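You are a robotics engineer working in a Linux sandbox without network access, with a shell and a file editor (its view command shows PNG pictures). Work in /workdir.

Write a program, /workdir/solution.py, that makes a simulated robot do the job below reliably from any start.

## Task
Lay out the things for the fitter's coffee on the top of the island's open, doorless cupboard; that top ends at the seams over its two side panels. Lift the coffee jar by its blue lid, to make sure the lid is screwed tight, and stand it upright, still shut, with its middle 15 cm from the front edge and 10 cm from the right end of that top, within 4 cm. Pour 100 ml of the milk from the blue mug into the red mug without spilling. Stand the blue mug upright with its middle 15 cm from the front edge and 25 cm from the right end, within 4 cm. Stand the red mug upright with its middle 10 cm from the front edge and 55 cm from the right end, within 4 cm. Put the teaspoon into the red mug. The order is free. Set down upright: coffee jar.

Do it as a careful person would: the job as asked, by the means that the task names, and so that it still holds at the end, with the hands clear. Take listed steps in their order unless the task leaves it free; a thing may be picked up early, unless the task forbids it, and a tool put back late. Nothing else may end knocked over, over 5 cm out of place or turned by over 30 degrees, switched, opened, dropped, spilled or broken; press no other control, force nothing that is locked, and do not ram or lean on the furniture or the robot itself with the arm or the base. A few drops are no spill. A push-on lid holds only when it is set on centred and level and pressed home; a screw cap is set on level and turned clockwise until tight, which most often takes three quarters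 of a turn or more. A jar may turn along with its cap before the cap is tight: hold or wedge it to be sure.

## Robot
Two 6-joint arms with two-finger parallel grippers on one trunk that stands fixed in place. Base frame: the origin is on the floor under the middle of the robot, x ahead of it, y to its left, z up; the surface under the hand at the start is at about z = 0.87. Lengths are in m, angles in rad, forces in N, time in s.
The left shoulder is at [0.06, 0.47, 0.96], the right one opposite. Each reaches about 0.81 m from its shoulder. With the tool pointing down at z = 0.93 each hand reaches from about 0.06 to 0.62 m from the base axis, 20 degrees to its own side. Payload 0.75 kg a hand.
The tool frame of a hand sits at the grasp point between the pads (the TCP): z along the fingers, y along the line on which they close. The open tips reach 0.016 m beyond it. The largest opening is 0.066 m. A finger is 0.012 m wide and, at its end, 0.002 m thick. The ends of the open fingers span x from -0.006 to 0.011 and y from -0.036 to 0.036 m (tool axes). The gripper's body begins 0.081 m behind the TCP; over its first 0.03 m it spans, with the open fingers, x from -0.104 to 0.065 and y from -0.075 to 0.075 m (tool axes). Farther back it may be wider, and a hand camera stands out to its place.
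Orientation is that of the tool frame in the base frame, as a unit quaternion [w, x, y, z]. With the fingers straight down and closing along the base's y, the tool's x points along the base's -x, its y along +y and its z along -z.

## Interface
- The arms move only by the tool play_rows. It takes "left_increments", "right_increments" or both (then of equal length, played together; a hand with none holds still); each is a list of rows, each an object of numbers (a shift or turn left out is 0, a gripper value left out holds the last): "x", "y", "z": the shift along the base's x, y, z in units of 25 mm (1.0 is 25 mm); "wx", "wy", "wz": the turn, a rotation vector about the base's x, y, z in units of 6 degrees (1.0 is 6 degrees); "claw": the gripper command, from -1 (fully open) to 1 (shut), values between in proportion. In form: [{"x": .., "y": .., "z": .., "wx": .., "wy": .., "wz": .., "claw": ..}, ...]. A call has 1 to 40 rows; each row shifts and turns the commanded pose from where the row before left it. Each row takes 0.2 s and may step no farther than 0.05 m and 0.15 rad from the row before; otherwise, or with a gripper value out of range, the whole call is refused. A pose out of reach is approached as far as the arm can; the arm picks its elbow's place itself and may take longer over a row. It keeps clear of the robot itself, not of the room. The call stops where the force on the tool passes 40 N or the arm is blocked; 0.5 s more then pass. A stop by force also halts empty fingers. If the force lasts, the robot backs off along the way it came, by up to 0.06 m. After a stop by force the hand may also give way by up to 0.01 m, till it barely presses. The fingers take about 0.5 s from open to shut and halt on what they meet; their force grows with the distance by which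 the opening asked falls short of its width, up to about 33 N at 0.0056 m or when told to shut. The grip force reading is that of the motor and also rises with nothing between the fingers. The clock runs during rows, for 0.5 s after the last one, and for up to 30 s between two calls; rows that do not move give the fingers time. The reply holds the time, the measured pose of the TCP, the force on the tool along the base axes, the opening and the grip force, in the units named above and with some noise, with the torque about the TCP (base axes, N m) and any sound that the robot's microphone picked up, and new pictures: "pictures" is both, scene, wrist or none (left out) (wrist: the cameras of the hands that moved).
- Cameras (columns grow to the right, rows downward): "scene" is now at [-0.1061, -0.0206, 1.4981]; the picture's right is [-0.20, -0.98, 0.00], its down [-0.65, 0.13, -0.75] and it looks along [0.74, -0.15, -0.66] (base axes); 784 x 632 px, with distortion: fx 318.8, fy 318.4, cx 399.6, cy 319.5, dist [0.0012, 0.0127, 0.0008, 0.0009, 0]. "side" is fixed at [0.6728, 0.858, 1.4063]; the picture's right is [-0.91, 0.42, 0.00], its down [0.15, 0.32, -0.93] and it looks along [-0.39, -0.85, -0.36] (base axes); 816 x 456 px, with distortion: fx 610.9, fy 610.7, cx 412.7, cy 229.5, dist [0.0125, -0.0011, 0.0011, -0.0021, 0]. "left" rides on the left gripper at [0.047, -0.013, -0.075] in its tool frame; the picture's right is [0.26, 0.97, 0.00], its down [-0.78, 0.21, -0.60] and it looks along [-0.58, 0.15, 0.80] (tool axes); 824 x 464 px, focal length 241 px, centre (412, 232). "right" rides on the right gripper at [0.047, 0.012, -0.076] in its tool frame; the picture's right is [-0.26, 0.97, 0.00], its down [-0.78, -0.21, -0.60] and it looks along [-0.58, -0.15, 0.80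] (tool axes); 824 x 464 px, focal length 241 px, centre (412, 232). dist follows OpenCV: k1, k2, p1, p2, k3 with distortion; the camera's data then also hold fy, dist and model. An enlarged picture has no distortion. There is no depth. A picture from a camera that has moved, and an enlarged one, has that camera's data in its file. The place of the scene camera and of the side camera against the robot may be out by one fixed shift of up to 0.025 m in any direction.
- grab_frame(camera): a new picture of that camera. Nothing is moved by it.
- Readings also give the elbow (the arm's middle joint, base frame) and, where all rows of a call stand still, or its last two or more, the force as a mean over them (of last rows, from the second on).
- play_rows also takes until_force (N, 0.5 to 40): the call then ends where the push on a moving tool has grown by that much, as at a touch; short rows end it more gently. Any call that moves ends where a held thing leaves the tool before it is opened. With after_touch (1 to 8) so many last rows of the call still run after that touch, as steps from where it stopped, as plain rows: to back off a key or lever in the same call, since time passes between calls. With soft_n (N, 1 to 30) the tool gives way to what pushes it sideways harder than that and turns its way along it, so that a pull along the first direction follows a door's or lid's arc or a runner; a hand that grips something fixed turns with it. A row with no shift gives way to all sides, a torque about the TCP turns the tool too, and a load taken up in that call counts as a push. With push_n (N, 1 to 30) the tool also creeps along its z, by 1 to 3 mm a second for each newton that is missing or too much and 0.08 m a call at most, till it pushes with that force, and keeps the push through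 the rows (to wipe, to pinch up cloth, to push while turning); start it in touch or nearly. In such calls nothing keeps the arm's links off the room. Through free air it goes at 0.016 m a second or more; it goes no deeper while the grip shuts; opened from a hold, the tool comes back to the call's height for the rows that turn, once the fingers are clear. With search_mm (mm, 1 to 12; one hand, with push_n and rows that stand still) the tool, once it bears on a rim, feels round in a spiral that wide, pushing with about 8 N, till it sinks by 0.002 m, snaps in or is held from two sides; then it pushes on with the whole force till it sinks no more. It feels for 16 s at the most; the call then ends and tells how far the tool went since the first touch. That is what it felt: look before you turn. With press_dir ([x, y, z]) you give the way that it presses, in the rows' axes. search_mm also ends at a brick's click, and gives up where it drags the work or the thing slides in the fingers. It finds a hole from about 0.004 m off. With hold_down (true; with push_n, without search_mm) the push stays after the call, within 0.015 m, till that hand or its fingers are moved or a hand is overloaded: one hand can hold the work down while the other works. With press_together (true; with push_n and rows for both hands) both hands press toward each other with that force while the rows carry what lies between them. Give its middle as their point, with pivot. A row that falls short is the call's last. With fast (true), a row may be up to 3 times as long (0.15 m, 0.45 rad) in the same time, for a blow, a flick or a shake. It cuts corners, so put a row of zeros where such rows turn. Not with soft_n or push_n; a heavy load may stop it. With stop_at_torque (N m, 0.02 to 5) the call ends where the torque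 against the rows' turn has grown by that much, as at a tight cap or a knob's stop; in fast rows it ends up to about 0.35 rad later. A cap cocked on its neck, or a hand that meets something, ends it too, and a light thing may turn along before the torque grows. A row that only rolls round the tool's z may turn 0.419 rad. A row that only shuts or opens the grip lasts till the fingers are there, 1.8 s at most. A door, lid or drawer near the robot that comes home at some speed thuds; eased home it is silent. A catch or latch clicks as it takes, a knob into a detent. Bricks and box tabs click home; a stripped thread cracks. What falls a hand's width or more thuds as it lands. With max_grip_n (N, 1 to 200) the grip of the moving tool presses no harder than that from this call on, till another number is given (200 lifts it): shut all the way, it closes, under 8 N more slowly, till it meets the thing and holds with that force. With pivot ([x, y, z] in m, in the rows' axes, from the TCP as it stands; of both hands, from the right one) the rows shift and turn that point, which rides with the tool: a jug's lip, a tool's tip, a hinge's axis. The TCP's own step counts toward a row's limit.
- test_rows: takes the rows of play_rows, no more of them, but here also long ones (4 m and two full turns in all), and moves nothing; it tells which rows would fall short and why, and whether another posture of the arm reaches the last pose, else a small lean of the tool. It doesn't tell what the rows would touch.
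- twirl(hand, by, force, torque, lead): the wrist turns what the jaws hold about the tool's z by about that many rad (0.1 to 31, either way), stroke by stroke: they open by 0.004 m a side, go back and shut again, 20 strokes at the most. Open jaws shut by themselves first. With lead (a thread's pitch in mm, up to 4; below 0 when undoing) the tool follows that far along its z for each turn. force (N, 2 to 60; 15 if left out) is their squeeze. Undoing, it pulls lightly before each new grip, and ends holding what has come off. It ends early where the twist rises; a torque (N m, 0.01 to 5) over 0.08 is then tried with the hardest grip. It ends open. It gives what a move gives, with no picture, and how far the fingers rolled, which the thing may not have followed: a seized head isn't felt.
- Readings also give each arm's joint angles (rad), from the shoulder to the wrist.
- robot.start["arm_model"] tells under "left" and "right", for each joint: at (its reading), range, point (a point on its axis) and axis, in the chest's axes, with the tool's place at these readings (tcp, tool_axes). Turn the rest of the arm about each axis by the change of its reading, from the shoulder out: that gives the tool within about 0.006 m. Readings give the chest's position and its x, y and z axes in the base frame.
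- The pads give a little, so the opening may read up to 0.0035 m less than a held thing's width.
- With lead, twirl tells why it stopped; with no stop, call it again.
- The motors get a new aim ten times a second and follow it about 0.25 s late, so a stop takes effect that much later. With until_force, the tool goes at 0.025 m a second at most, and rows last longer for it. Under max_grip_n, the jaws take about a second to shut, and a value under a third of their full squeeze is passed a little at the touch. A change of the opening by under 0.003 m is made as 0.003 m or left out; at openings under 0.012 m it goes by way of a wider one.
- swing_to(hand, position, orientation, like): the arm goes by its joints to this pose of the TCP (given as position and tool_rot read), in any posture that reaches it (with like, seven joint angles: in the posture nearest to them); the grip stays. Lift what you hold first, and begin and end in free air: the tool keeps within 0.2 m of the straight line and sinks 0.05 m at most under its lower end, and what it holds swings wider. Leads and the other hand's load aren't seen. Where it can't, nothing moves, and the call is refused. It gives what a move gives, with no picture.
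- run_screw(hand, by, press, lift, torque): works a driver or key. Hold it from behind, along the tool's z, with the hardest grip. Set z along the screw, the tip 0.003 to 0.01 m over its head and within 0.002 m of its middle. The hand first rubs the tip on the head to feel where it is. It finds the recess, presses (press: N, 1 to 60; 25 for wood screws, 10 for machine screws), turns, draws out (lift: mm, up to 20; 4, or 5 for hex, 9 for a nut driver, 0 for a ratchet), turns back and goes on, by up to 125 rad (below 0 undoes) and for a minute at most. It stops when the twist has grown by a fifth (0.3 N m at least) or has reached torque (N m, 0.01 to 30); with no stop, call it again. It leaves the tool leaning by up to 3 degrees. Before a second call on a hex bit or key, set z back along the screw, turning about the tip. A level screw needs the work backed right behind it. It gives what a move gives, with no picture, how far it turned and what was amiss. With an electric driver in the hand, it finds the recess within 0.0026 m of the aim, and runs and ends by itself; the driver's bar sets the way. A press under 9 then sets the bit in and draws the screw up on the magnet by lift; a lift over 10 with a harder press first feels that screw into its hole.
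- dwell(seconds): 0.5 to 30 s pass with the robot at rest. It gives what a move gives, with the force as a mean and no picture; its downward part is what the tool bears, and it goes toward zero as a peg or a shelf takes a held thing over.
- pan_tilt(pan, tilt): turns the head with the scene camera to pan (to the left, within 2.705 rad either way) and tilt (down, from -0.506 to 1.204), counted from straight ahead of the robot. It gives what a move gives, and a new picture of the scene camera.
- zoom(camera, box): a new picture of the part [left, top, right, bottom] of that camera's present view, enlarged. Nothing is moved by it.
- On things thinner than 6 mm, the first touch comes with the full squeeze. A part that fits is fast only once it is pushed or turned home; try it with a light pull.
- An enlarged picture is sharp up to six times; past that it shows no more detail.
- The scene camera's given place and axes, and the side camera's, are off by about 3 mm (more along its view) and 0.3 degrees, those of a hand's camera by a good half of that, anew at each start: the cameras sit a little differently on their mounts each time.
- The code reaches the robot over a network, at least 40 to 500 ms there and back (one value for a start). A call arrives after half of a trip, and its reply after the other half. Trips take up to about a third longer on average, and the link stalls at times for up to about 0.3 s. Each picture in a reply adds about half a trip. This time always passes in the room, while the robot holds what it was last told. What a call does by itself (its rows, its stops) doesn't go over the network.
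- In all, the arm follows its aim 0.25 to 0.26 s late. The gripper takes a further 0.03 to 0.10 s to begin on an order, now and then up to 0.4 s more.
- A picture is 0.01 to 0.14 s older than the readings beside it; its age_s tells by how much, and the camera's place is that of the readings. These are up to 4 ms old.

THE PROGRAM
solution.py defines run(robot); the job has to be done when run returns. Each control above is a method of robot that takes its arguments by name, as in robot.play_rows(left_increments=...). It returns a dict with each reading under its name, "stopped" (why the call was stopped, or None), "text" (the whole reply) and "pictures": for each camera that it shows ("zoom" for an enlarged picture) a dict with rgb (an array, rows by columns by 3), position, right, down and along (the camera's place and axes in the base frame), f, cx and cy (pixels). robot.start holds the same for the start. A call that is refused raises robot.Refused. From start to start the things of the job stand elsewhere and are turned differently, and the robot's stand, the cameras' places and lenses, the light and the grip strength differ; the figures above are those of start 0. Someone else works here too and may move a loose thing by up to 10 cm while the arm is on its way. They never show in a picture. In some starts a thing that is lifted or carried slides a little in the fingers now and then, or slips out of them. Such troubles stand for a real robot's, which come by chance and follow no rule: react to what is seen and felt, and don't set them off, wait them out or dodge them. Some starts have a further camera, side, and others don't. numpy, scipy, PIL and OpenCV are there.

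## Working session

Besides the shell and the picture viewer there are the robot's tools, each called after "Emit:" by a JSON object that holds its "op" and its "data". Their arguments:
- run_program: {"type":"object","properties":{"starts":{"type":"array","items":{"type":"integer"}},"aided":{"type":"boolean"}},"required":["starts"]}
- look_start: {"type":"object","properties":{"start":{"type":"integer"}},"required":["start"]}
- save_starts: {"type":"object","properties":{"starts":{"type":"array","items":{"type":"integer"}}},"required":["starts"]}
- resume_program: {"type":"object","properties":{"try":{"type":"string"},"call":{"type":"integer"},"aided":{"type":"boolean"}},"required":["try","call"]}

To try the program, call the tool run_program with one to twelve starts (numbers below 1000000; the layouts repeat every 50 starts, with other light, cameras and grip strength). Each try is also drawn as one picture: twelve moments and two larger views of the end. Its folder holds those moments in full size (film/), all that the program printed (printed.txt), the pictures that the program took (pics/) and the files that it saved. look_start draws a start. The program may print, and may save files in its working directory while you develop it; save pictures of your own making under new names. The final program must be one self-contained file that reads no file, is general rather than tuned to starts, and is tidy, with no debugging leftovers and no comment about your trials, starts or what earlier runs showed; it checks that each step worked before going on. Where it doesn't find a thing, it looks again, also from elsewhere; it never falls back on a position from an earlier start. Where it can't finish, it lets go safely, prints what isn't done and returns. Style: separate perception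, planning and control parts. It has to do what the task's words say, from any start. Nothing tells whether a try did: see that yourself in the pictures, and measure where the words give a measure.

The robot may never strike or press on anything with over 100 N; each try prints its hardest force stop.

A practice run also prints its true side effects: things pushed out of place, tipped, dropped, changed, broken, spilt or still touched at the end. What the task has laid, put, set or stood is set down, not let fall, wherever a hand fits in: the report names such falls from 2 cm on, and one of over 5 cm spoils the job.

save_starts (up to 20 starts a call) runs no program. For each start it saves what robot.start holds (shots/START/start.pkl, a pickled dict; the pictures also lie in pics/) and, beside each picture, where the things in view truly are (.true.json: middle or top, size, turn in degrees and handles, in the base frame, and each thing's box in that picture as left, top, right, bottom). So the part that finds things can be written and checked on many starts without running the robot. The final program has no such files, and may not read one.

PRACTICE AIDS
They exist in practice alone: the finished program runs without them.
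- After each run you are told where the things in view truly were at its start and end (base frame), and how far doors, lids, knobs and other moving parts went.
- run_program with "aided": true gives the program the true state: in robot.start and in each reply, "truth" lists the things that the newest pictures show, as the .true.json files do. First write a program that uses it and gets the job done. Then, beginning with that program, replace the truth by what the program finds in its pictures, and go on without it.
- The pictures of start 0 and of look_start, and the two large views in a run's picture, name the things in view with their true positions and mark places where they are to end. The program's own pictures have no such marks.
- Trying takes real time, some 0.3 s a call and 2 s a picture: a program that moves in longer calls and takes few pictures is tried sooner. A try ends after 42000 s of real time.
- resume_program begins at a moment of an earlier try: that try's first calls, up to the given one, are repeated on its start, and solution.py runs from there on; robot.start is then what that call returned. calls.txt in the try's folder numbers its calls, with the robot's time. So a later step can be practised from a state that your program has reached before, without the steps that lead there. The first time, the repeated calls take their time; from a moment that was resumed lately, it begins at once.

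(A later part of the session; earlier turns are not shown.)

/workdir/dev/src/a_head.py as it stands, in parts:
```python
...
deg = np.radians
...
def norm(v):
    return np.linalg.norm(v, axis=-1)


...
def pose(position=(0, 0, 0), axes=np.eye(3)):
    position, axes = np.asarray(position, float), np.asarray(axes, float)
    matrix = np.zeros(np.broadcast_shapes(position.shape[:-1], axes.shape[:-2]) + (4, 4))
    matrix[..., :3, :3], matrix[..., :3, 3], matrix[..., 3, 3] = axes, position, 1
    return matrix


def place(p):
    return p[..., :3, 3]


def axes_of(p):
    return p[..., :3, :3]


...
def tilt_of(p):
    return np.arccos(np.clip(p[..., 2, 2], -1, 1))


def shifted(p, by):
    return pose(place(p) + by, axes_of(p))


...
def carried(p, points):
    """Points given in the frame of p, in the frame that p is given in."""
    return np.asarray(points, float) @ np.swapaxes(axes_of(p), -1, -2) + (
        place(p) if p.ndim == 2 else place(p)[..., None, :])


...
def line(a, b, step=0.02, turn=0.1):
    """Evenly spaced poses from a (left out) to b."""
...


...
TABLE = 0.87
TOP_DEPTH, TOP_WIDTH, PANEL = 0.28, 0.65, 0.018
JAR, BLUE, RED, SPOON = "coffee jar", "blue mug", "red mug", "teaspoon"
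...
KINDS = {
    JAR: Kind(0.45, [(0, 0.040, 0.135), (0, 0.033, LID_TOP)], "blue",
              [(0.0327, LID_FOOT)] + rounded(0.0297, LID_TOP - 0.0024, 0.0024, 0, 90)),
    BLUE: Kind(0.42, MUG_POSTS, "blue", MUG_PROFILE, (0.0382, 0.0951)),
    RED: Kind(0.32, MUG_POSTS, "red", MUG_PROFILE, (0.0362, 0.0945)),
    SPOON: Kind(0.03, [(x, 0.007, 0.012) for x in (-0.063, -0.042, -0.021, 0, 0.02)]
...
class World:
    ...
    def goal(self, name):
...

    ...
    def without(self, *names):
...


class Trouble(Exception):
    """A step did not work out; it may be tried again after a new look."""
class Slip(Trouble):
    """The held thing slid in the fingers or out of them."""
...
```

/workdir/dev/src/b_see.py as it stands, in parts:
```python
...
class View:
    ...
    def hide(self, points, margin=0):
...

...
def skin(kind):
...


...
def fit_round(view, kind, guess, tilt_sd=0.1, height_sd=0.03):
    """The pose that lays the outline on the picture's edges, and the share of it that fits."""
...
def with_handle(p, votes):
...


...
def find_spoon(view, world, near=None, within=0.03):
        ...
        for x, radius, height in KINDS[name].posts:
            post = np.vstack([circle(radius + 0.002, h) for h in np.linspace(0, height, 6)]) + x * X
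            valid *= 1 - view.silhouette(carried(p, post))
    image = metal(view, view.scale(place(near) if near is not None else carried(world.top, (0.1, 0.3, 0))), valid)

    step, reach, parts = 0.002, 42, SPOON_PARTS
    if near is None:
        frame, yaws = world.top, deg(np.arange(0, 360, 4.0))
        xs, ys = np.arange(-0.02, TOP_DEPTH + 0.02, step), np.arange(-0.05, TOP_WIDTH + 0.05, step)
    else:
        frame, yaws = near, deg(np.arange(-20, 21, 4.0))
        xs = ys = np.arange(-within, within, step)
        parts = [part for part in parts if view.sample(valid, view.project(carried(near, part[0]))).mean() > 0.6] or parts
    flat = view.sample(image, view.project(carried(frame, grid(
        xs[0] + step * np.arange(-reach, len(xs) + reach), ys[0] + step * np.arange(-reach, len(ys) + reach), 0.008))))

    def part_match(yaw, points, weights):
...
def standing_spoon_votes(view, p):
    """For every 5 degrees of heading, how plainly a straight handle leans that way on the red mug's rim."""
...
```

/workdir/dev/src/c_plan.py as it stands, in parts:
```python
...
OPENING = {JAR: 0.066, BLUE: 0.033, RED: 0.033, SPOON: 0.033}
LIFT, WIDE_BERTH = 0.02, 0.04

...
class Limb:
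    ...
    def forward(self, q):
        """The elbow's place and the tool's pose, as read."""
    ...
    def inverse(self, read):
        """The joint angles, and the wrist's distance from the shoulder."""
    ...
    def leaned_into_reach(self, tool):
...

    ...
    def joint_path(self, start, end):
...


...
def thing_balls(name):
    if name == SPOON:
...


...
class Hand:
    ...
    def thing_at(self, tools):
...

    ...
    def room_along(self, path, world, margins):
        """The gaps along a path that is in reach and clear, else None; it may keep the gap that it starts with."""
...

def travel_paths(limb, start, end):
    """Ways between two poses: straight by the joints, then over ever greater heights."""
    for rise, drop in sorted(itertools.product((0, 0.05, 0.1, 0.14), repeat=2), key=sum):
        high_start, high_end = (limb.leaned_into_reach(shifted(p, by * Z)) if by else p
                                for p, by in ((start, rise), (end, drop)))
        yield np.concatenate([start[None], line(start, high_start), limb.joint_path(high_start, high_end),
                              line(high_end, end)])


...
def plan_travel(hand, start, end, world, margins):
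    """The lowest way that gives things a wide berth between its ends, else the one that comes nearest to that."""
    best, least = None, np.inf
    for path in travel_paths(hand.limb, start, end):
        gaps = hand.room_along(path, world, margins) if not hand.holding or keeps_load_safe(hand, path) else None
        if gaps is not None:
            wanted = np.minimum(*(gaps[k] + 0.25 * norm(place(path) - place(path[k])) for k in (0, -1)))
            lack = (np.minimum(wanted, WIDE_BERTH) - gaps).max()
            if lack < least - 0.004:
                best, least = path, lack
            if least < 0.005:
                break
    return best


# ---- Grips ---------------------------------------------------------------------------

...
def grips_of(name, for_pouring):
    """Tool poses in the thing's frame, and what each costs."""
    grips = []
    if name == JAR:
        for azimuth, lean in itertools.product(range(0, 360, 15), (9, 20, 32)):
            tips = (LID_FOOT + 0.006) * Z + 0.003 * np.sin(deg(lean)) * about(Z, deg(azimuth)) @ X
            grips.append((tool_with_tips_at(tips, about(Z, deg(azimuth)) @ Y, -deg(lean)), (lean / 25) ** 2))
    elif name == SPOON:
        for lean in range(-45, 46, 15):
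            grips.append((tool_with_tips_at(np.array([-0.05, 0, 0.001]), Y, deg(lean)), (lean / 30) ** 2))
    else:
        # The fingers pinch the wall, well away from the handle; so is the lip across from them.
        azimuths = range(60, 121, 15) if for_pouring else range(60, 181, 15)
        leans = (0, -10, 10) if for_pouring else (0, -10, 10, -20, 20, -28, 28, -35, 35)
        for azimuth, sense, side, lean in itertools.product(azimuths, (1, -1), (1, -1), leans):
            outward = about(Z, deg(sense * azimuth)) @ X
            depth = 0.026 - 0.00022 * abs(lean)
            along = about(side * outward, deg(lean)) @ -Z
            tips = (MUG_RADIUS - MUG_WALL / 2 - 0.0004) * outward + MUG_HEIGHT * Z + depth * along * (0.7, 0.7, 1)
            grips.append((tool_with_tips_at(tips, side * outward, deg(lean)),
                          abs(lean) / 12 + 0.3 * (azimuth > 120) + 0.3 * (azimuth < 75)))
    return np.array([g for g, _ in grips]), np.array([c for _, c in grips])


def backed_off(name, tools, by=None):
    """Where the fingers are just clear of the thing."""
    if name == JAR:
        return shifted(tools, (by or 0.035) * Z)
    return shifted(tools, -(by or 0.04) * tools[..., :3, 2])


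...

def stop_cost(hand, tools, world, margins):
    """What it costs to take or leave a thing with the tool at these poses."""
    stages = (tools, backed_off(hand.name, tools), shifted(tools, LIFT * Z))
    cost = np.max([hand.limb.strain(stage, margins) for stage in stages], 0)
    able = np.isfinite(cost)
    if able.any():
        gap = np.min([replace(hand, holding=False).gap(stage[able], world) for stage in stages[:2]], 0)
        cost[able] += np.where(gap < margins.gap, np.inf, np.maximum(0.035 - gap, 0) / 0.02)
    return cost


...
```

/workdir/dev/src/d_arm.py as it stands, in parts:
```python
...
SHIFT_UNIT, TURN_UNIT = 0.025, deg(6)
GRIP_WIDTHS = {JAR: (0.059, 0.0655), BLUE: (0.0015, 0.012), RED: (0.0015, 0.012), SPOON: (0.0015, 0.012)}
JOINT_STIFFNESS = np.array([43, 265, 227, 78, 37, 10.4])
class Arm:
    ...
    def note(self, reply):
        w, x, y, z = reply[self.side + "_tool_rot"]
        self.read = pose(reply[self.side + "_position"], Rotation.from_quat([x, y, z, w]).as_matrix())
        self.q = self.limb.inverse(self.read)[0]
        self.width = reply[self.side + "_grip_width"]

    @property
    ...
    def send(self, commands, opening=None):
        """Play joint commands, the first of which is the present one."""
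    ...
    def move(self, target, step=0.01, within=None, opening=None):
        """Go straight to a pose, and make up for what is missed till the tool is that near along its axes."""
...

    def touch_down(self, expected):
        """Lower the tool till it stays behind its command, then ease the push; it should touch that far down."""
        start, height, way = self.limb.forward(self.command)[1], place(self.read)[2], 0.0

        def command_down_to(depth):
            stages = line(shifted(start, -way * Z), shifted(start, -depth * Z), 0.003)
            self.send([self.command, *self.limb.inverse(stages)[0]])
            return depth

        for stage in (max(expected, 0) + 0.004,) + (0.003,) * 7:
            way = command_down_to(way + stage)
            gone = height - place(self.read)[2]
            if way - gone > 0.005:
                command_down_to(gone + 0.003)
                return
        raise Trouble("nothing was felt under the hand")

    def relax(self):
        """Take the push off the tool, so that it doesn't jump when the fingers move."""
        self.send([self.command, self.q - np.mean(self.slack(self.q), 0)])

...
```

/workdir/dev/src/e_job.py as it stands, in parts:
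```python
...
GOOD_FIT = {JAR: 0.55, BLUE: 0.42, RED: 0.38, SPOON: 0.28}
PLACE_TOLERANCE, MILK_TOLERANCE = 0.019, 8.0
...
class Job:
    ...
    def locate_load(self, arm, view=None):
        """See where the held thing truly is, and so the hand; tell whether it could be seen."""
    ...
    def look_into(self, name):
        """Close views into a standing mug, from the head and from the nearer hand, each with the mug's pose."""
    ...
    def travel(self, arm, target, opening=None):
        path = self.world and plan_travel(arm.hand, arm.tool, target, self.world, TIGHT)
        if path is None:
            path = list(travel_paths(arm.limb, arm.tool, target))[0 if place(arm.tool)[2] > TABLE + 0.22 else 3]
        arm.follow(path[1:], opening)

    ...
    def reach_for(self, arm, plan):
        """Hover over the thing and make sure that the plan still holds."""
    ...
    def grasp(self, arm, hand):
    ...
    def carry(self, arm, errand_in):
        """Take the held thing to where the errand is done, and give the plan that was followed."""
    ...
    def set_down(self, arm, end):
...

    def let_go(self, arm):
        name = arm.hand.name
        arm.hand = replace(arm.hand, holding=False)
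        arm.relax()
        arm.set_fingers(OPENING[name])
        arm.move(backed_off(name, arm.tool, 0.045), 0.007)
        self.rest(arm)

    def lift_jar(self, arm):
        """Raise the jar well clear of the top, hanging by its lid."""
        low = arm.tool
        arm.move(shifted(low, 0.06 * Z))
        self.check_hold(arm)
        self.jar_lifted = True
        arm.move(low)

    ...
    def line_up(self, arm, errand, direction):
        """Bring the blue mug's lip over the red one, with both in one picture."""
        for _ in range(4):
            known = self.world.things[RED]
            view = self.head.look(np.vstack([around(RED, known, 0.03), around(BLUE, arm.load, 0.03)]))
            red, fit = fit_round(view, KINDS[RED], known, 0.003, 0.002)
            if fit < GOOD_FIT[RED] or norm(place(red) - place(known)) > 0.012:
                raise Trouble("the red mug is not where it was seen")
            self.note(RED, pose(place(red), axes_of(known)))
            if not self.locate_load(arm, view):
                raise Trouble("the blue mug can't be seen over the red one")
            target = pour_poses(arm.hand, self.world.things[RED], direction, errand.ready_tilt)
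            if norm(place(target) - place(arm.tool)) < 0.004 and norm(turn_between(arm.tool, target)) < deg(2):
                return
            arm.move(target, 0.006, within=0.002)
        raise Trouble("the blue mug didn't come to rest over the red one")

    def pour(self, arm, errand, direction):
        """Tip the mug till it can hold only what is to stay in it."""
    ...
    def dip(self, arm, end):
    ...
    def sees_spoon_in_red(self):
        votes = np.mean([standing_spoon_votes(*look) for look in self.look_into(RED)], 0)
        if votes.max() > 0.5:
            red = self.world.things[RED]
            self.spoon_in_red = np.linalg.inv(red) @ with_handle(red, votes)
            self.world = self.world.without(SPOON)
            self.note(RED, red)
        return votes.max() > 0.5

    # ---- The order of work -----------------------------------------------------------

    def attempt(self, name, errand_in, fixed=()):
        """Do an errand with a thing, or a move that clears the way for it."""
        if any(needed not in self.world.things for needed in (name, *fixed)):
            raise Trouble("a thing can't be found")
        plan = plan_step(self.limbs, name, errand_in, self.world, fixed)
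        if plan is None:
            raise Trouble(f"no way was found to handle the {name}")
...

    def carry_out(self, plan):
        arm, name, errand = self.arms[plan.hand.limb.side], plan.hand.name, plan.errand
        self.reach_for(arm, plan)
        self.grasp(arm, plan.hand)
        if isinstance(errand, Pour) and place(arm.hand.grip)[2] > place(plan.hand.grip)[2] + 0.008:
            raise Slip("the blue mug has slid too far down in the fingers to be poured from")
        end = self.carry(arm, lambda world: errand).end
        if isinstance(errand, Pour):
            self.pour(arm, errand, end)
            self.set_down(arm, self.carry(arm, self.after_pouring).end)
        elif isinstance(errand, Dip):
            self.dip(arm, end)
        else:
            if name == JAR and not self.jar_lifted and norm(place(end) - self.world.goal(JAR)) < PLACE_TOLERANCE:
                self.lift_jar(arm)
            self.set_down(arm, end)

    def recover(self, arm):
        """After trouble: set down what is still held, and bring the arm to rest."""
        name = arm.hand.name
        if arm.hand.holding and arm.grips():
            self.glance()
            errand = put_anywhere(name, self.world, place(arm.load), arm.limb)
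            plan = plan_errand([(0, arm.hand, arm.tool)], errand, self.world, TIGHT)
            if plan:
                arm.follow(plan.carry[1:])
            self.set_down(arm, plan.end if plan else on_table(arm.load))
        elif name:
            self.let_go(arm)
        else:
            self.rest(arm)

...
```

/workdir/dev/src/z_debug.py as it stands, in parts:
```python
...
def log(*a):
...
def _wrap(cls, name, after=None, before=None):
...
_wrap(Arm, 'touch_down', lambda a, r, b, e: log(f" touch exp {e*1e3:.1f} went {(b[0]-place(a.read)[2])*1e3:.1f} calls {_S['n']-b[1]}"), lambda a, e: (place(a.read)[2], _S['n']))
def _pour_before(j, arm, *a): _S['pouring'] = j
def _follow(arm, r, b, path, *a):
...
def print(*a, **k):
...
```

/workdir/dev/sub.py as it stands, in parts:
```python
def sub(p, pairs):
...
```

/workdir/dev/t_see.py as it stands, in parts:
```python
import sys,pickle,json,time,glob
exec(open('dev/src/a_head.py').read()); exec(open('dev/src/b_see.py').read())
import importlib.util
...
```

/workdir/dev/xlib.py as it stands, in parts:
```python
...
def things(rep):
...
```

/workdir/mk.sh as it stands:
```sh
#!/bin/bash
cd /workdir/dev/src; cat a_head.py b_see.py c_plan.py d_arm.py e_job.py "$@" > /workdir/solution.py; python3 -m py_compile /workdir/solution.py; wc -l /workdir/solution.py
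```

```bash
cd /workdir; cat > /tmp/e.py <<'EOF'
exec(open('/workdir/dev/sub.py').read())
sub('c_plan.py', [
('LIFT, WIDE_BERTH = 0.02, 0.04', 'LIFT = 0.02\nPINCH_DEPTH = 0.04  # of the fingertips under a mug\'s rim; the milk stands lower'),
('itertools.product((0, 0.05, 0.1, 0.14), repeat=2)', 'itertools.product((0, 0.03, 0.06, 0.1, 0.14), repeat=2)'),
('''    best, least = None, np.inf
    for path in travel_paths''', '''    best, least, berth = None, np.inf, 0.022 if hand.holding else 0.04
    for path in travel_paths'''),
('np.minimum(wanted, WIDE_BERTH)', 'np.minimum(wanted, berth)'),
('depth = 0.026 - 0.00022 * abs(lean)', 'depth = PINCH_DEPTH - 0.0003 * abs(lean)'),
('depth * along * (0.7, 0.7, 1)', 'depth * along * (0.6, 0.6, 1)'),
(('def backed_off(name, tools, by=None):', 'def stop_cost('), '''def backed_off(name, tools, more=0.0):
    """Where the fingers are just clear of the thing, or that much farther off."""
    if name == JAR:
        return shifted(tools, (0.035 + more) * Z)
    return shifted(tools, -((0.04 if name == SPOON else PINCH_DEPTH + 0.013) + more) * tools[..., :3, 2])


def hover_pose(hand, tool):
    """Where the hand's camera has a good view of the thing."""
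    return hand.limb.leaned_into_reach(backed_off(hand.name, tool, 0.05 if hand.name == SPOON else 0.033))


'''),
])
sub('d_arm.py', [
('BLUE: (0.0015, 0.012), RED: (0.0015, 0.012)', 'BLUE: (0.0015, 0.016), RED: (0.0015, 0.016)'),
('''        self.width = reply[self.side + "_grip_width"]
''', '''        self.width, self.force = reply[self.side + "_grip_width"], reply[self.side + "_force"]
'''),
(('    def touch_down(self, expected):', '    def relax(self):'), '''    def touch_down(self, expected):
        """Lower the tool till it stays behind its command; it should touch that far down."""
        start, height, way = self.limb.forward(self.command)[1], place(self.read)[2], 0.0
        for stage in (max(expected, 0) + 0.001,) + (0.003,) * 8:
            stages = line(shifted(start, -way * Z), shifted(start, -(way + stage) * Z), 0.003)
            self.send([self.command, *self.limb.inverse(stages)[0]])
            way += stage
            if way - (height - place(self.read)[2]) > (0.002 if self.force[2] > 25 else 0.005):
                self.relax()
                return
        raise Trouble("nothing was felt under the hand")

'''),
])
sub('b_see.py', [
('xs, ys = np.arange(-0.02, TOP_DEPTH + 0.02, step), np.arange(-0.05, TOP_WIDTH + 0.05, step)', 'xs, ys = np.arange(-0.02, TOP_DEPTH - 0.035, step), np.arange(-0.05, TOP_WIDTH + 0.05, step)'),
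])
sub('e_job.py', [
('arm.move(backed_off(name, arm.tool, 0.045), 0.007)', 'arm.move(backed_off(name, arm.tool, 0.008), 0.007)'),
('[0 if place(arm.tool)[2] > TABLE + 0.22 else 3]', '[0 if place(arm.tool)[2] > TABLE + 0.22 else 9]'),
('arm.move(shifted(low, 0.06 * Z))', 'arm.move(shifted(low, 0.05 * Z))'),
('''            red, fit = fit_round(view, KINDS[RED], known, 0.003, 0.002)
            if fit < GOOD_FIT[RED] or norm(place(red) - place(known)) > 0.012:
                raise Trouble("the red mug is not where it was seen")
            self.note(RED, pose(place(red), axes_of(known)))
            if not self.locate_load(arm, view):
                raise Trouble("the blue mug can't be seen over the red one")
''', '''            if not self.locate_load(arm, view):
                raise Trouble("the blue mug can't be seen over the red one")
            view.hide(carried(arm.load, skin(KINDS[BLUE])))
            red, fit = fit_round(view, KINDS[RED], known, 0.003, 0.002)
            if fit < 0.7 * GOOD_FIT[RED] or norm(place(red) - place(known)) > 0.012:
                raise Trouble("the red mug is not where it was seen")
            self.note(RED, pose(place(red), axes_of(known)))
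'''),
(('        votes = np.mean([standing_spoon_votes', '    # ---- The order of work'), '''        votes = np.max([standing_spoon_votes(*look) for look in self.look_into(RED)], 0)
        if votes.max() > 0.6:
            red = self.world.things[RED]
            self.spoon_in_red = np.linalg.inv(red) @ with_handle(red, votes)
            self.world = self.world.without(SPOON)
            self.note(RED, red)
        return self.spoon_in_red is not None

'''),
(('    def carry_out(self, plan):', '    def recover(self, arm):'), '''    def carry_out(self, plan):
        arm, name, errand = self.arms[plan.hand.limb.side], plan.hand.name, plan.errand

        def require_firm_hold(slide):
            if place(arm.hand.grip)[2] > place(plan.hand.grip)[2] + slide:
                raise Slip(f"the {name} has slid in the fingers and has to be taken anew")

        self.reach_for(arm, plan)
        self.grasp(arm, plan.hand)
        if isinstance(errand, Pour):
            require_firm_hold(0.008)
            direction = self.carry(arm, lambda world: errand).end
            require_firm_hold(0.020)
            self.pour(arm, errand, direction)
            self.set_down(arm, self.carry(arm, self.after_pouring).end)
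        elif isinstance(errand, Dip):
            self.dip(arm, self.carry(arm, lambda world: errand).end)
        else:
            end = self.carry(arm, lambda world: errand).end
            if name == JAR and not self.jar_lifted and norm(place(end) - self.world.goal(JAR)) < PLACE_TOLERANCE:
                require_firm_hold(0.007)
                self.lift_jar(arm)
            self.set_down(arm, end)

'''),
])
EOF
python3 /tmp/e.py; cat dev/sub.py; python3 - <<'EOF'
import itertools
print(sorted(itertools.product((0, 0.03, 0.06, 0.1, 0.14), repeat=2), key=sum)[:12])
print(sorted(itertools.product((0, 0.05, 0.1, 0.14), repeat=2), key=sum)[:5])
EOF
grep -n "backed_off(" dev/src/*.py | cut -c1-170
```

```text
def sub(p, pairs):
    p='/workdir/dev/src/'+p; s=open(p).read()
    for a,b in pairs:
        if isinstance(a,tuple):
            i=s.index(a[0]); j=s.index(a[1],i); s=s[:i]+b+s[j:]
        else:
            assert s.count(a)==1,(p,a,s.count(a)); s=s.replace(a,b)
    open(p,'w').write(s)
[(0, 0), (0, 0.03), (0.03, 0), (0, 0.06), (0.03, 0.03), (0.06, 0), (0.03, 0.06), (0.06, 0.03), (0, 0.1), (0.1, 0), (0.06, 0.06), (0.03, 0.1)]
[(0, 0), (0, 0.05), (0.05, 0), (0, 0.1), (0.05, 0.05)]
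dev/src/c_plan.py:263:def backed_off(name, tools, more=0.0):
dev/src/c_plan.py:272:    return hand.limb.leaned_into_reach(backed_off(hand.name, tool, 0.05 if hand.name == SPOON else 0.033))
dev/src/c_plan.py:277:    stages = (tools, backed_off(hand.name, tools), shifted(tools, LIFT * Z))
dev/src/c_plan.py:302:    if not replace(hand, holding=False).can_follow(line(hover, backed_off(hand.name, tool), 0.01), world, TIGHT):
dev/src/c_plan.py:322:        costs = costs + hand.limb.strain(backed_off(hand.name, ends @ hand.grip), margins)
dev/src/e_job.py:220:        arm.move(shifted(backed_off(JAR, tool), 0.024 * back), within=0.002)
dev/src/e_job.py:230:        arm.move(backed_off(name, self.world.things[name] @ grip), within=0.002, opening=OPENING[name])
dev/src/e_job.py:284:        arm.move(backed_off(name, arm.tool, 0.008), 0.007)
```

```bash
cd /workdir; cat > /tmp/e.py <<'EOF'
exec(open('/workdir/dev/sub.py').read())
sub('c_plan.py', [
(('def travel_paths(limb, start, end):', '# ---- Grips'), '''def travel_path(limb, start, end, rise, drop):
    """Straight up from the start, across by the joints, and straight down to the end."""
    high_start, high_end = (limb.leaned_into_reach(shifted(p, by * Z)) if by else p
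                            for p, by in ((start, rise), (end, drop)))
    return np.concatenate([start[None], line(start, high_start), limb.joint_path(high_start, high_end),
                           line(high_end, end)])


def low_tilt(hand, path):
    """How far a held mug is tilted while it is near the top; infinite if a load tips or sinks on the way."""
    if not hand.holding:
        return 0.0
    things = hand.thing_at(path)
    lowest = carried(things, thing_balls(hand.name)[:, :3])[..., 2].min(1)
    tilts = tilt_of(things) * (hand.name != SPOON)
    if tilts.max() > max(deg(30), tilts[[0, -1]].max() + deg(3)) or lowest.min() < lowest[[0, -1]].min() - 0.005:
        return np.inf
    return np.max(tilts * (lowest < TABLE + 0.065))


def plan_travel(hand, start, end, world, margins):
    """The lowest way that is level and gives things a wide berth, else the one that comes nearest to that."""
    best, least, berth = None, np.inf, 0.022 if hand.holding else 0.04
    for rise, drop in sorted(itertools.product((0, 0.03, 0.06, 0.1, 0.14), repeat=2), key=sum):
        path = travel_path(hand.limb, start, end, rise, drop)
        lack = 0.04 * low_tilt(hand, path)
        gaps = hand.room_along(path, world, margins) if lack < least else None
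        if gaps is not None:
            wanted = np.minimum(*(gaps[k] + 0.25 * norm(place(path) - place(path[k])) for k in (0, -1)))
            lack = max(lack, (np.minimum(wanted, berth) - gaps).max())
            if lack < least - 0.003:
                best, least = path, lack
            if least < 0.005:
                break
    return best


'''),
])
sub('e_job.py', [
('list(travel_paths(arm.limb, arm.tool, target))[0 if place(arm.tool)[2] > TABLE + 0.22 else 9]', 'travel_path(arm.limb, arm.tool, target, 0.1 * (place(arm.tool)[2] < TABLE + 0.22), 0)'),
])
sub('z_debug.py', [
('''def _pour_before(''', '''_wrap(Arm, 'follow', before=lambda arm, path, *a: arm.hand.holding and len(path) > 6 and place(arm.hand.thing_at(path))[:, 2].max() > TABLE + 0.05 and log('  path z', (place(arm.hand.thing_at(path))[::3, 2] * 1e3 - 870).astype(int), 'tilt', np.degrees(tilt_of(arm.hand.thing_at(path)))[::3].astype(int)))
def _pour_before(''')])
EOF
python3 /tmp/e.py; ./mk.sh z_debug.py; (python3 dev/t_plan.py 0 1 2 3 4 5 6 7 8 9 > /tmp/p1.txt 2>&1 & python3 dev/t_plan.py 10 11 12 13 14 15 16 17 18 19 > /tmp/p2.txt 2>&1; wait); cat /tmp/p1.txt /tmp/p2.txt
```

```text
2029 /workdir/solution.py
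0 [ 0.258 -0.451] Rc9* Rr28* Lbpour70 Rs15 Rsdip74 Lr Lb10 Rb* Lr* | 6.4s
1 [ 0.208 -0.401] Rc9* Lr* Lbpour70 Rsdip74 Rb35* | 0.4s
2 [ 0.258 -0.401] Rc9* Lb Lr10* Lb10pour70 Rsdip74 Rb28* | 1.7s
3 [ 0.308 -0.351] Rc20* Lr10* Lbpour70 Ls15dip74 Rb35* | 0.3s
4 [ 0.258 -0.351] Rc9* Lb Lr* Lbpour70 Lb Rs15 Lsdip74 Lb10 Rb* | 7.0s
5 [ 0.258 -0.401] Rc9* Lb Lr* Lbpour70 Rsdip74 Lb10 Rb* | 1.9s
6 [ 0.208 -0.451] Rc9* Lb Lr10* Lbpour70 Rsdip74 Rb* | 1.9s
7 [ 0.308 -0.401] Rc32* Lr35* Lb20 Lb10pour70 Rsdip81 Rb35* | 0.5s
8 [ 0.258 -0.351] Rc32* Lb Lr10* Lbpour70 Rs15 Rs30 Ls30dip74 Rb20* | 1.7s
9 [ 0.208 -0.451] Rc9* Lr20* Lbpour70 Ls15dip74 Rb28* | 0.3s
10 [ 0.258 -0.451] Rc9* Lb Lr35* Lbpour70 Rsdip74 Lr Lb10 Rb* Lr* | 6.0s
11 [ 0.258 -0.401] Rc9* Lr20* Lbpour70 Ls15dip74 Rb20* | 0.3s
12 [ 0.258 -0.401] Rc9* Lr10* Lbpour70 Rs15 Lb Rsdip74 Lb10 Rb* | 2.6s
13 [ 0.208 -0.451] Rc9* Lb Lr* Lbpour70 Rs30 Rc9 Rs15dip81 Rb* Rc9* | 3.0s
14 [ 0.258 -0.351] Rc20* Lb Lr* Lbpour70 Ls15dip74 Lb10 Rb* | 1.7s
15 [ 0.258 -0.351] Rc9* Lr20* Lbpour70 Ls15dip74 Rb28* | 0.3s
16 [ 0.258 -0.451] Rc9* Lb Rr28* Lb10pour70 Rsdip74 Rb20* | 0.9s
17 [ 0.308 -0.401] Rc20* Lr35* Lbpour70 Rsdip74 Lb20 Rb* | 0.5s
18 [ 0.308 -0.351] Rc32* Lb Lr* Lbpour70 Lsdip74 Lb20 Rb10* | 1.6s
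19 [ 0.258 -0.451] Rc9* Lb Lr20* Lbpour70 Rsdip74 Lb20 Rb* | 1.5s
```

Emit:
{"op": "run_program", "data": {"starts": [9,14,2,10,0,17], "aided": true}}

```text
start 9: the program ran to its end; ended at 319 s after 179 calls; force stops 0; side effects: none; picture: runs/022_start9/film.png
truly, at the start (base frame, m): coffee jar middle [0.382, -0.239, 0.951], turned -119.0 degrees; island open cupboard top top [0.35, -0.125, 0.87], turned -90.0 degrees; mug middle [0.409, 0.108, 0.917], turned -166.0 degrees; mug middle [0.37, -0.03, 0.917], turned 45.0 degrees; teaspoon middle [0.251, -0.139, 0.877], turned -99.0 degrees; lid middle [0.382, -0.239, 1.023], turned -119.0 degrees; tool battery middle [0.486, 0.398, 0.908], turned -86.0 degrees; battery two release catch middle [0.492, 0.341, 0.908], turned to -0.0 degrees (shut 0.0, open 12.0); cordless drill middle [0.602, 0.419, 0.903], turned -86.0 degrees; cordless drill trigger middle [0.614, 0.391, 0.902], slid to -0.0 (shut 0.0, open 0.009)
truly, at the end (base frame, m): coffee jar middle [0.36, -0.35, 0.951], turned -132.0 degrees; island open cupboard top top [0.35, -0.125, 0.87], turned -90.0 degrees; mug middle [0.358, -0.211, 0.917], turned -116.0 degrees; mug middle [0.308, 0.103, 0.917], turned 51.0 degrees; teaspoon middle [0.302, 0.109, 0.94], turned -96.0 degrees; lid middle [0.36, -0.35, 1.023], turned -132.0 degrees; tool battery middle [0.486, 0.398, 0.908], turned -86.0 degrees; last cleat screw middle [0.52, 0.59, 0.926], slid to 0.0 (shut 0.0, open 0.018); battery two release catch middle [0.492, 0.341, 0.908], turned to -0.0 degrees (shut 0.0, open 12.0); long spirit level middle [0.549, -0.561, 0.898], turned 92.0 degrees; middle cleat screw middle [0.52, 0.71, 0.926], slid to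 0.0 (shut 0.0, open 0.018); cordless drill middle [0.602, 0.419, 0.903], turned -86.0 degrees; cordless drill trigger middle [0.614, 0.391, 0.902], slid to -0.0 (shut 0.0, open 0.009); cleat panel middle [0.56, 0.71, 0.889], turned -90.0 degrees
truly, parts that move: battery two release catch turns from 0 (shut) to 12 (open) degrees: -0 at the start, -0 to -0 on the way, -0 at the end; cordless drill trigger slides from 0 (shut) to 9 (open) mm: -0 at the start, -0 to -0 on the way, -0 at the end; last cleat screw slides from 0 (shut) to 18 (open) mm: 0 at the start, 0 to 0 on the way, 0 at the end; middle cleat screw slides from 0 (shut) to 18 (open) mm: 0 at the start, 0 to 0 on the way, 0 at the end; cordless drill chuck turns from 0 (shut) to 360 (open) degrees: -0 at the start, -0 to -0 on the way, -0 at the end
The coffee things are laid out.

start 14: the program ran to its end; ended at 398 s after 232 calls; force stops 0; side effects: none; picture: runs/022_start14/film.png
truly, at the start (base frame, m): coffee jar middle [0.503, -0.152, 0.951], turned 169.0 degrees; island open cupboard top top [0.4, -0.025, 0.87], turned -90.0 degrees; mug middle [0.411, 0.238, 0.917], turned 53.0 degrees; mug middle [0.449, 0.085, 0.917], turned 14.0 degrees; teaspoon middle [0.338, -0.08, 0.877], turned -72.0 degrees; lid middle [0.503, -0.152, 1.023], turned 169.0 degrees
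truly, at the end (base frame, m): coffee jar middle [0.414, -0.256, 0.951], turned 178.0 degrees; island open cupboard top top [0.4, -0.025, 0.87], turned -90.0 degrees; mug middle [0.418, -0.109, 0.917], turned 14.0 degrees; mug middle [0.365, 0.205, 0.917], turned 89.0 degrees; teaspoon middle [0.389, 0.177, 0.943], turned 153.0 degrees; lid middle [0.414, -0.256, 1.023], turned 178.0 degrees; tool battery middle [0.536, 0.498, 0.908], turned -86.0 degrees; battery two release catch middle [0.542, 0.441, 0.908], turned to -0.0 degrees (shut 0.0, open 12.0); last cleat screw middle [0.57, 0.69, 0.926], slid to 0.0 (shut 0.0, open 0.018); long spirit level middle [0.599, -0.462, 0.898], turned 92.0 degrees
truly, parts that move: battery two release catch turns from 0 (shut) to 12 (open) degrees: -0 at the start, -0 to -0 on the way, -0 at the end; last cleat screw slides from 0 (shut) to 18 (open) mm: 0 at the start, 0 to 0 on the way, 0 at the end; cordless drill chuck turns from 0 (shut) to 360 (open) degrees: -0 at the start, -0 to -0 on the way, -0 at the end; cordless drill trigger slides from 0 (shut) to 9 (open) mm: -0 at the start, -0 to -0 on the way, -0 at the end
While putting the spoon into the red mug: the teaspoon is not where it was seen.
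While putting the spoon into the red mug: the fingers missed the teaspoon.
While putting the spoon into the red mug: the fingers missed the teaspoon.
The coffee things are laid out.

start 2: the program ran to its end; ended at 705 s after 424 calls; force stops 4, the hardest at 40 N; side effects: none; picture: runs/022_start2/film.png
truly, at the start (base frame, m): coffee jar middle [0.484, -0.261, 0.951], turned -163.0 degrees; island open cupboard top top [0.4, -0.075, 0.87], turned -90.0 degrees; mug middle [0.402, 0.14, 0.917], turned 180.0 degrees; mug middle [0.392, -0.024, 0.917], turned -84.0 degrees; teaspoon middle [0.339, -0.12, 0.877], turned 175.0 degrees; lid middle [0.484, -0.261, 1.023], turned -163.0 degrees
truly, at the end (base frame, m): coffee jar middle [0.48, -0.329, 0.951], turned -158.0 degrees; island open cupboard top top [0.4, -0.075, 0.87], turned -90.0 degrees; mug middle [0.422, 0.038, 0.917], turned -74.0 degrees; mug middle [0.356, 0.157, 0.917], turned 153.0 degrees; teaspoon middle [0.321, -0.024, 0.878], turned 76.0 degrees; tool battery middle [0.536, 0.448, 0.908], turned -86.0 degrees; lid middle [0.48, -0.329, 1.023], turned -158.0 degrees; battery two release catch middle [0.542, 0.391, 0.908], turned to -0.0 degrees (shut 0.0, open 12.0); last cleat screw middle [0.57, 0.64, 0.926], slid to 0.0 (shut 0.0, open 0.018)
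truly, parts that move: battery two release catch turns from 0 (shut) to 12 (open) degrees: -0 at the start, -0 to -0 on the way, -0 at the end; last cleat screw slides from 0 (shut) to 18 (open) mm: 0 at the start, 0 to 0 on the way, 0 at the end; cordless drill chuck turns from 0 (shut) to 360 (open) degrees: -0 at the start, -0 to -0 on the way, -0 at the end; cordless drill trigger slides from 0 (shut) to 9 (open) mm: -0 at the start, -0 to -0 on the way, -0 at the end
While lifting the jar and standing it in its place: the coffee jar is not in the fingers.
While freeing the right arm: the right arm stopped: stopped in row 1 (right hand): the held thing left the tool; the commanded pose is now the measured one.
While putting the spoon into the red mug: the teaspoon is not where it was seen.
While putting the spoon into the red mug: the teaspoon slipped out of the fingers.
While putting the spoon into the red mug: the teaspoon slipped out of the fingers.
While putting the spoon into the red mug: the red mug is not where it was seen.
While putting the spoon into the red mug: the teaspoon slipped out of the fingers.
While putting the spoon into the red mug: the teaspoon slipped out of the fingers.
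While putting the spoon into the red mug: the red mug is not where it was seen.
While putting the spoon into the red mug: the red mug is not where it was seen.
While standing the blue mug in its place: there is no clear way for the blue mug.
Giving up: the right arm stopped: stopped in row 2 (right hand): the force on the tool passed its limit at 40 N (the readings are from after the stop); the commanded pose is now the measured one.
While freeing the right arm: the right arm stopped: stopped in row 2 (right hand): the force on the tool passed its limit at 40 N (the readings are from after the stop); the commanded pose is now the measured one.
While freeing the right arm: the right arm stopped: stopped in row 2 (right hand): the force on the tool passed its limit at 40 N (the readings are from after the stop); the commanded pose is now the measured one.
While freeing the right arm: the right arm stopped: stopped in row 2 (right hand): the force on the tool passed its limit at 40 N (the readings are from after the stop); the commanded pose is now the measured one.
Not done: lifting the jar and standing it in its place; putting the spoon into the red mug; standing the blue mug in its place.

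start 10: the program ran to its end; ended at 378 s after 186 calls; force stops 0; side effects: none; picture: runs/022_start10/film.png
truly, at the start (base frame, m): coffee jar middle [0.465, -0.302, 0.951], turned 164.0 degrees; island open cupboard top top [0.4, -0.125, 0.87], turned -90.0 degrees; mug middle [0.412, 0.04, 0.917], turned 0.0 degrees; mug middle [0.405, -0.078, 0.917], turned -156.0 degrees; teaspoon middle [0.299, -0.278, 0.877], turned 68.0 degrees; lid middle [0.465, -0.302, 1.023], turned 164.0 degrees; tool battery middle [0.536, 0.398, 0.908], turned -86.0 degrees; battery two release catch middle [0.542, 0.341, 0.908], turned to -0.0 degrees (shut 0.0, open 12.0); last cleat screw middle [0.57, 0.59, 0.926], slid to 0.0 (shut 0.0, open 0.018)
truly, at the end (base frame, m): coffee jar middle [0.412, -0.353, 0.951], turned 162.0 degrees; island open cupboard top top [0.4, -0.125, 0.87], turned -90.0 degrees; mug middle [0.424, -0.208, 0.917], turned -15.0 degrees; mug middle [0.358, 0.094, 0.917], turned -152.0 degrees; teaspoon middle [0.382, 0.117, 0.937], turned -147.0 degrees; lid middle [0.412, -0.353, 1.023], turned 162.0 degrees; tool battery middle [0.536, 0.398, 0.908], turned -86.0 degrees; last cleat screw middle [0.57, 0.59, 0.926], slid to 0.0 (shut 0.0, open 0.018); battery two release catch middle [0.542, 0.341, 0.908], turned to -0.0 degrees (shut 0.0, open 12.0); long spirit level middle [0.599, -0.561, 0.898], turned 92.0 degrees; middle cleat screw middle [0.57, 0.71, 0.926], slid to 0.0 (shut 0.0, open 0.018)
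truly, parts that move: battery two release catch turns from 0 (shut) to 12 (open) degrees: -0 at the start, -0 to -0 on the way, -0 at the end; last cleat screw slides from 0 (shut) to 18 (open) mm: 0 at the start, 0 to 0 on the way, 0 at the end; middle cleat screw slides from 0 (shut) to 18 (open) mm: 0 at the start, 0 to 0 on the way, 0 at the end; cordless drill chuck turns from 0 (shut) to 360 (open) degrees: -0 at the start, -0 to -0 on the way, -0 at the end; cordless drill trigger slides from 0 (shut) to 9 (open) mm: -0 at the start, -0 to -0 on the way, -0 at the end
The coffee things are laid out.

start 0: the program ran to its end; ended at 405 s after 229 calls; force stops 0; side effects: none; picture: runs/022_start0/film.png
truly, at the start (base frame, m): coffee jar middle [0.467, -0.248, 0.951], turned 162.0 degrees; island open cupboard top top [0.4, -0.125, 0.87], turned -90.0 degrees; mug middle [0.473, 0.096, 0.917], turned 5.0 degrees; mug middle [0.473, -0.031, 0.917], turned 69.0 degrees; teaspoon middle [0.305, -0.058, 0.877], turned -88.0 degrees; lid middle [0.467, -0.248, 1.023], turned 162.0 degrees; tool battery middle [0.536, 0.398, 0.908], turned -86.0 degrees; battery two release catch middle [0.542, 0.341, 0.908], turned to -0.0 degrees (shut 0.0, open 12.0); last cleat screw middle [0.57, 0.59, 0.926], slid to 0.0 (shut 0.0, open 0.018); middle cleat screw middle [0.57, 0.71, 0.926], slid to 0.0 (shut 0.0, open 0.018)
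truly, at the end (base frame, m): coffee jar middle [0.408, -0.351, 0.951], turned 146.0 degrees; island open cupboard top top [0.4, -0.125, 0.87], turned -90.0 degrees; mug middle [0.418, -0.198, 0.917], turned 19.0 degrees; mug middle [0.361, 0.106, 0.917], turned 75.0 degrees; teaspoon middle [0.371, 0.095, 0.937], turned -155.0 degrees; lid middle [0.408, -0.351, 1.023], turned 146.0 degrees; tool battery middle [0.536, 0.398, 0.908], turned -86.0 degrees; battery two release catch middle [0.542, 0.341, 0.908], turned to -0.0 degrees (shut 0.0, open 12.0); long spirit level middle [0.599, -0.562, 0.898], turned 92.0 degrees
truly, parts that move: battery two release catch turns from 0 (shut) to 12 (open) degrees: -0 at the start, -0 to -0 on the way, -0 at the end; last cleat screw slides from 0 (shut) to 18 (open) mm: 0 at the start, 0 to 0 on the way, 0 at the end; middle cleat screw slides from 0 (shut) to 18 (open) mm: 0 at the start, 0 to 0 on the way, 0 at the end; cordless drill trigger slides from 0 (shut) to 9 (open) mm: -0 at the start, -0 to -0 on the way, -0 at the end; cordless drill chuck turns from 0 (shut) to 360 (open) degrees: -0 at the start, -0 to -0 on the way, -0 at the end
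The coffee things are laid out.

start 17: the program ran to its end; ended at 367 s after 199 calls; force stops 0; side effects: none; picture: runs/022_start17/film.png
truly, at the start (base frame, m): coffee jar middle [0.451, -0.094, 0.951], turned 166.0 degrees; island open cupboard top top [0.45, -0.075, 0.87], turned -90.0 degrees; mug middle [0.511, 0.137, 0.917], turned -10.0 degrees; mug middle [0.504, 0.017, 0.917], turned -1.0 degrees; teaspoon middle [0.336, -0.107, 0.877], turned 98.0 degrees; lid middle [0.451, -0.094, 1.023], turned 166.0 degrees
truly, at the end (base frame, m): coffee jar middle [0.46, -0.301, 0.951], turned 152.0 degrees; island open cupboard top top [0.45, -0.075, 0.87], turned -90.0 degrees; mug middle [0.464, -0.157, 0.917], turned -74.0 degrees; mug middle [0.407, 0.16, 0.917], turned 39.0 degrees; teaspoon middle [0.405, 0.161, 0.938], turned -132.0 degrees; lid middle [0.46, -0.301, 1.023], turned 152.0 degrees; tool battery middle [0.586, 0.448, 0.908], turned -86.0 degrees; battery two release catch middle [0.592, 0.391, 0.908], turned to -0.0 degrees (shut 0.0, open 12.0)
truly, parts that move: battery two release catch turns from 0 (shut) to 12 (open) degrees: -0 at the start, -0 to -0 on the way, -0 at the end; cordless drill trigger slides from 0 (shut) to 9 (open) mm: -0 at the start, -0 to -0 on the way, -0 at the end; cordless drill chuck turns from 0 (shut) to 360 (open) degrees: -0 at the start, -0 to -0 on the way, -0 at the end
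While standing the blue mug in its place: something was moved.
While standing the blue mug in its place: something was moved.
While standing the blue mug in its place: something was moved.
The coffee things are laid out.
```

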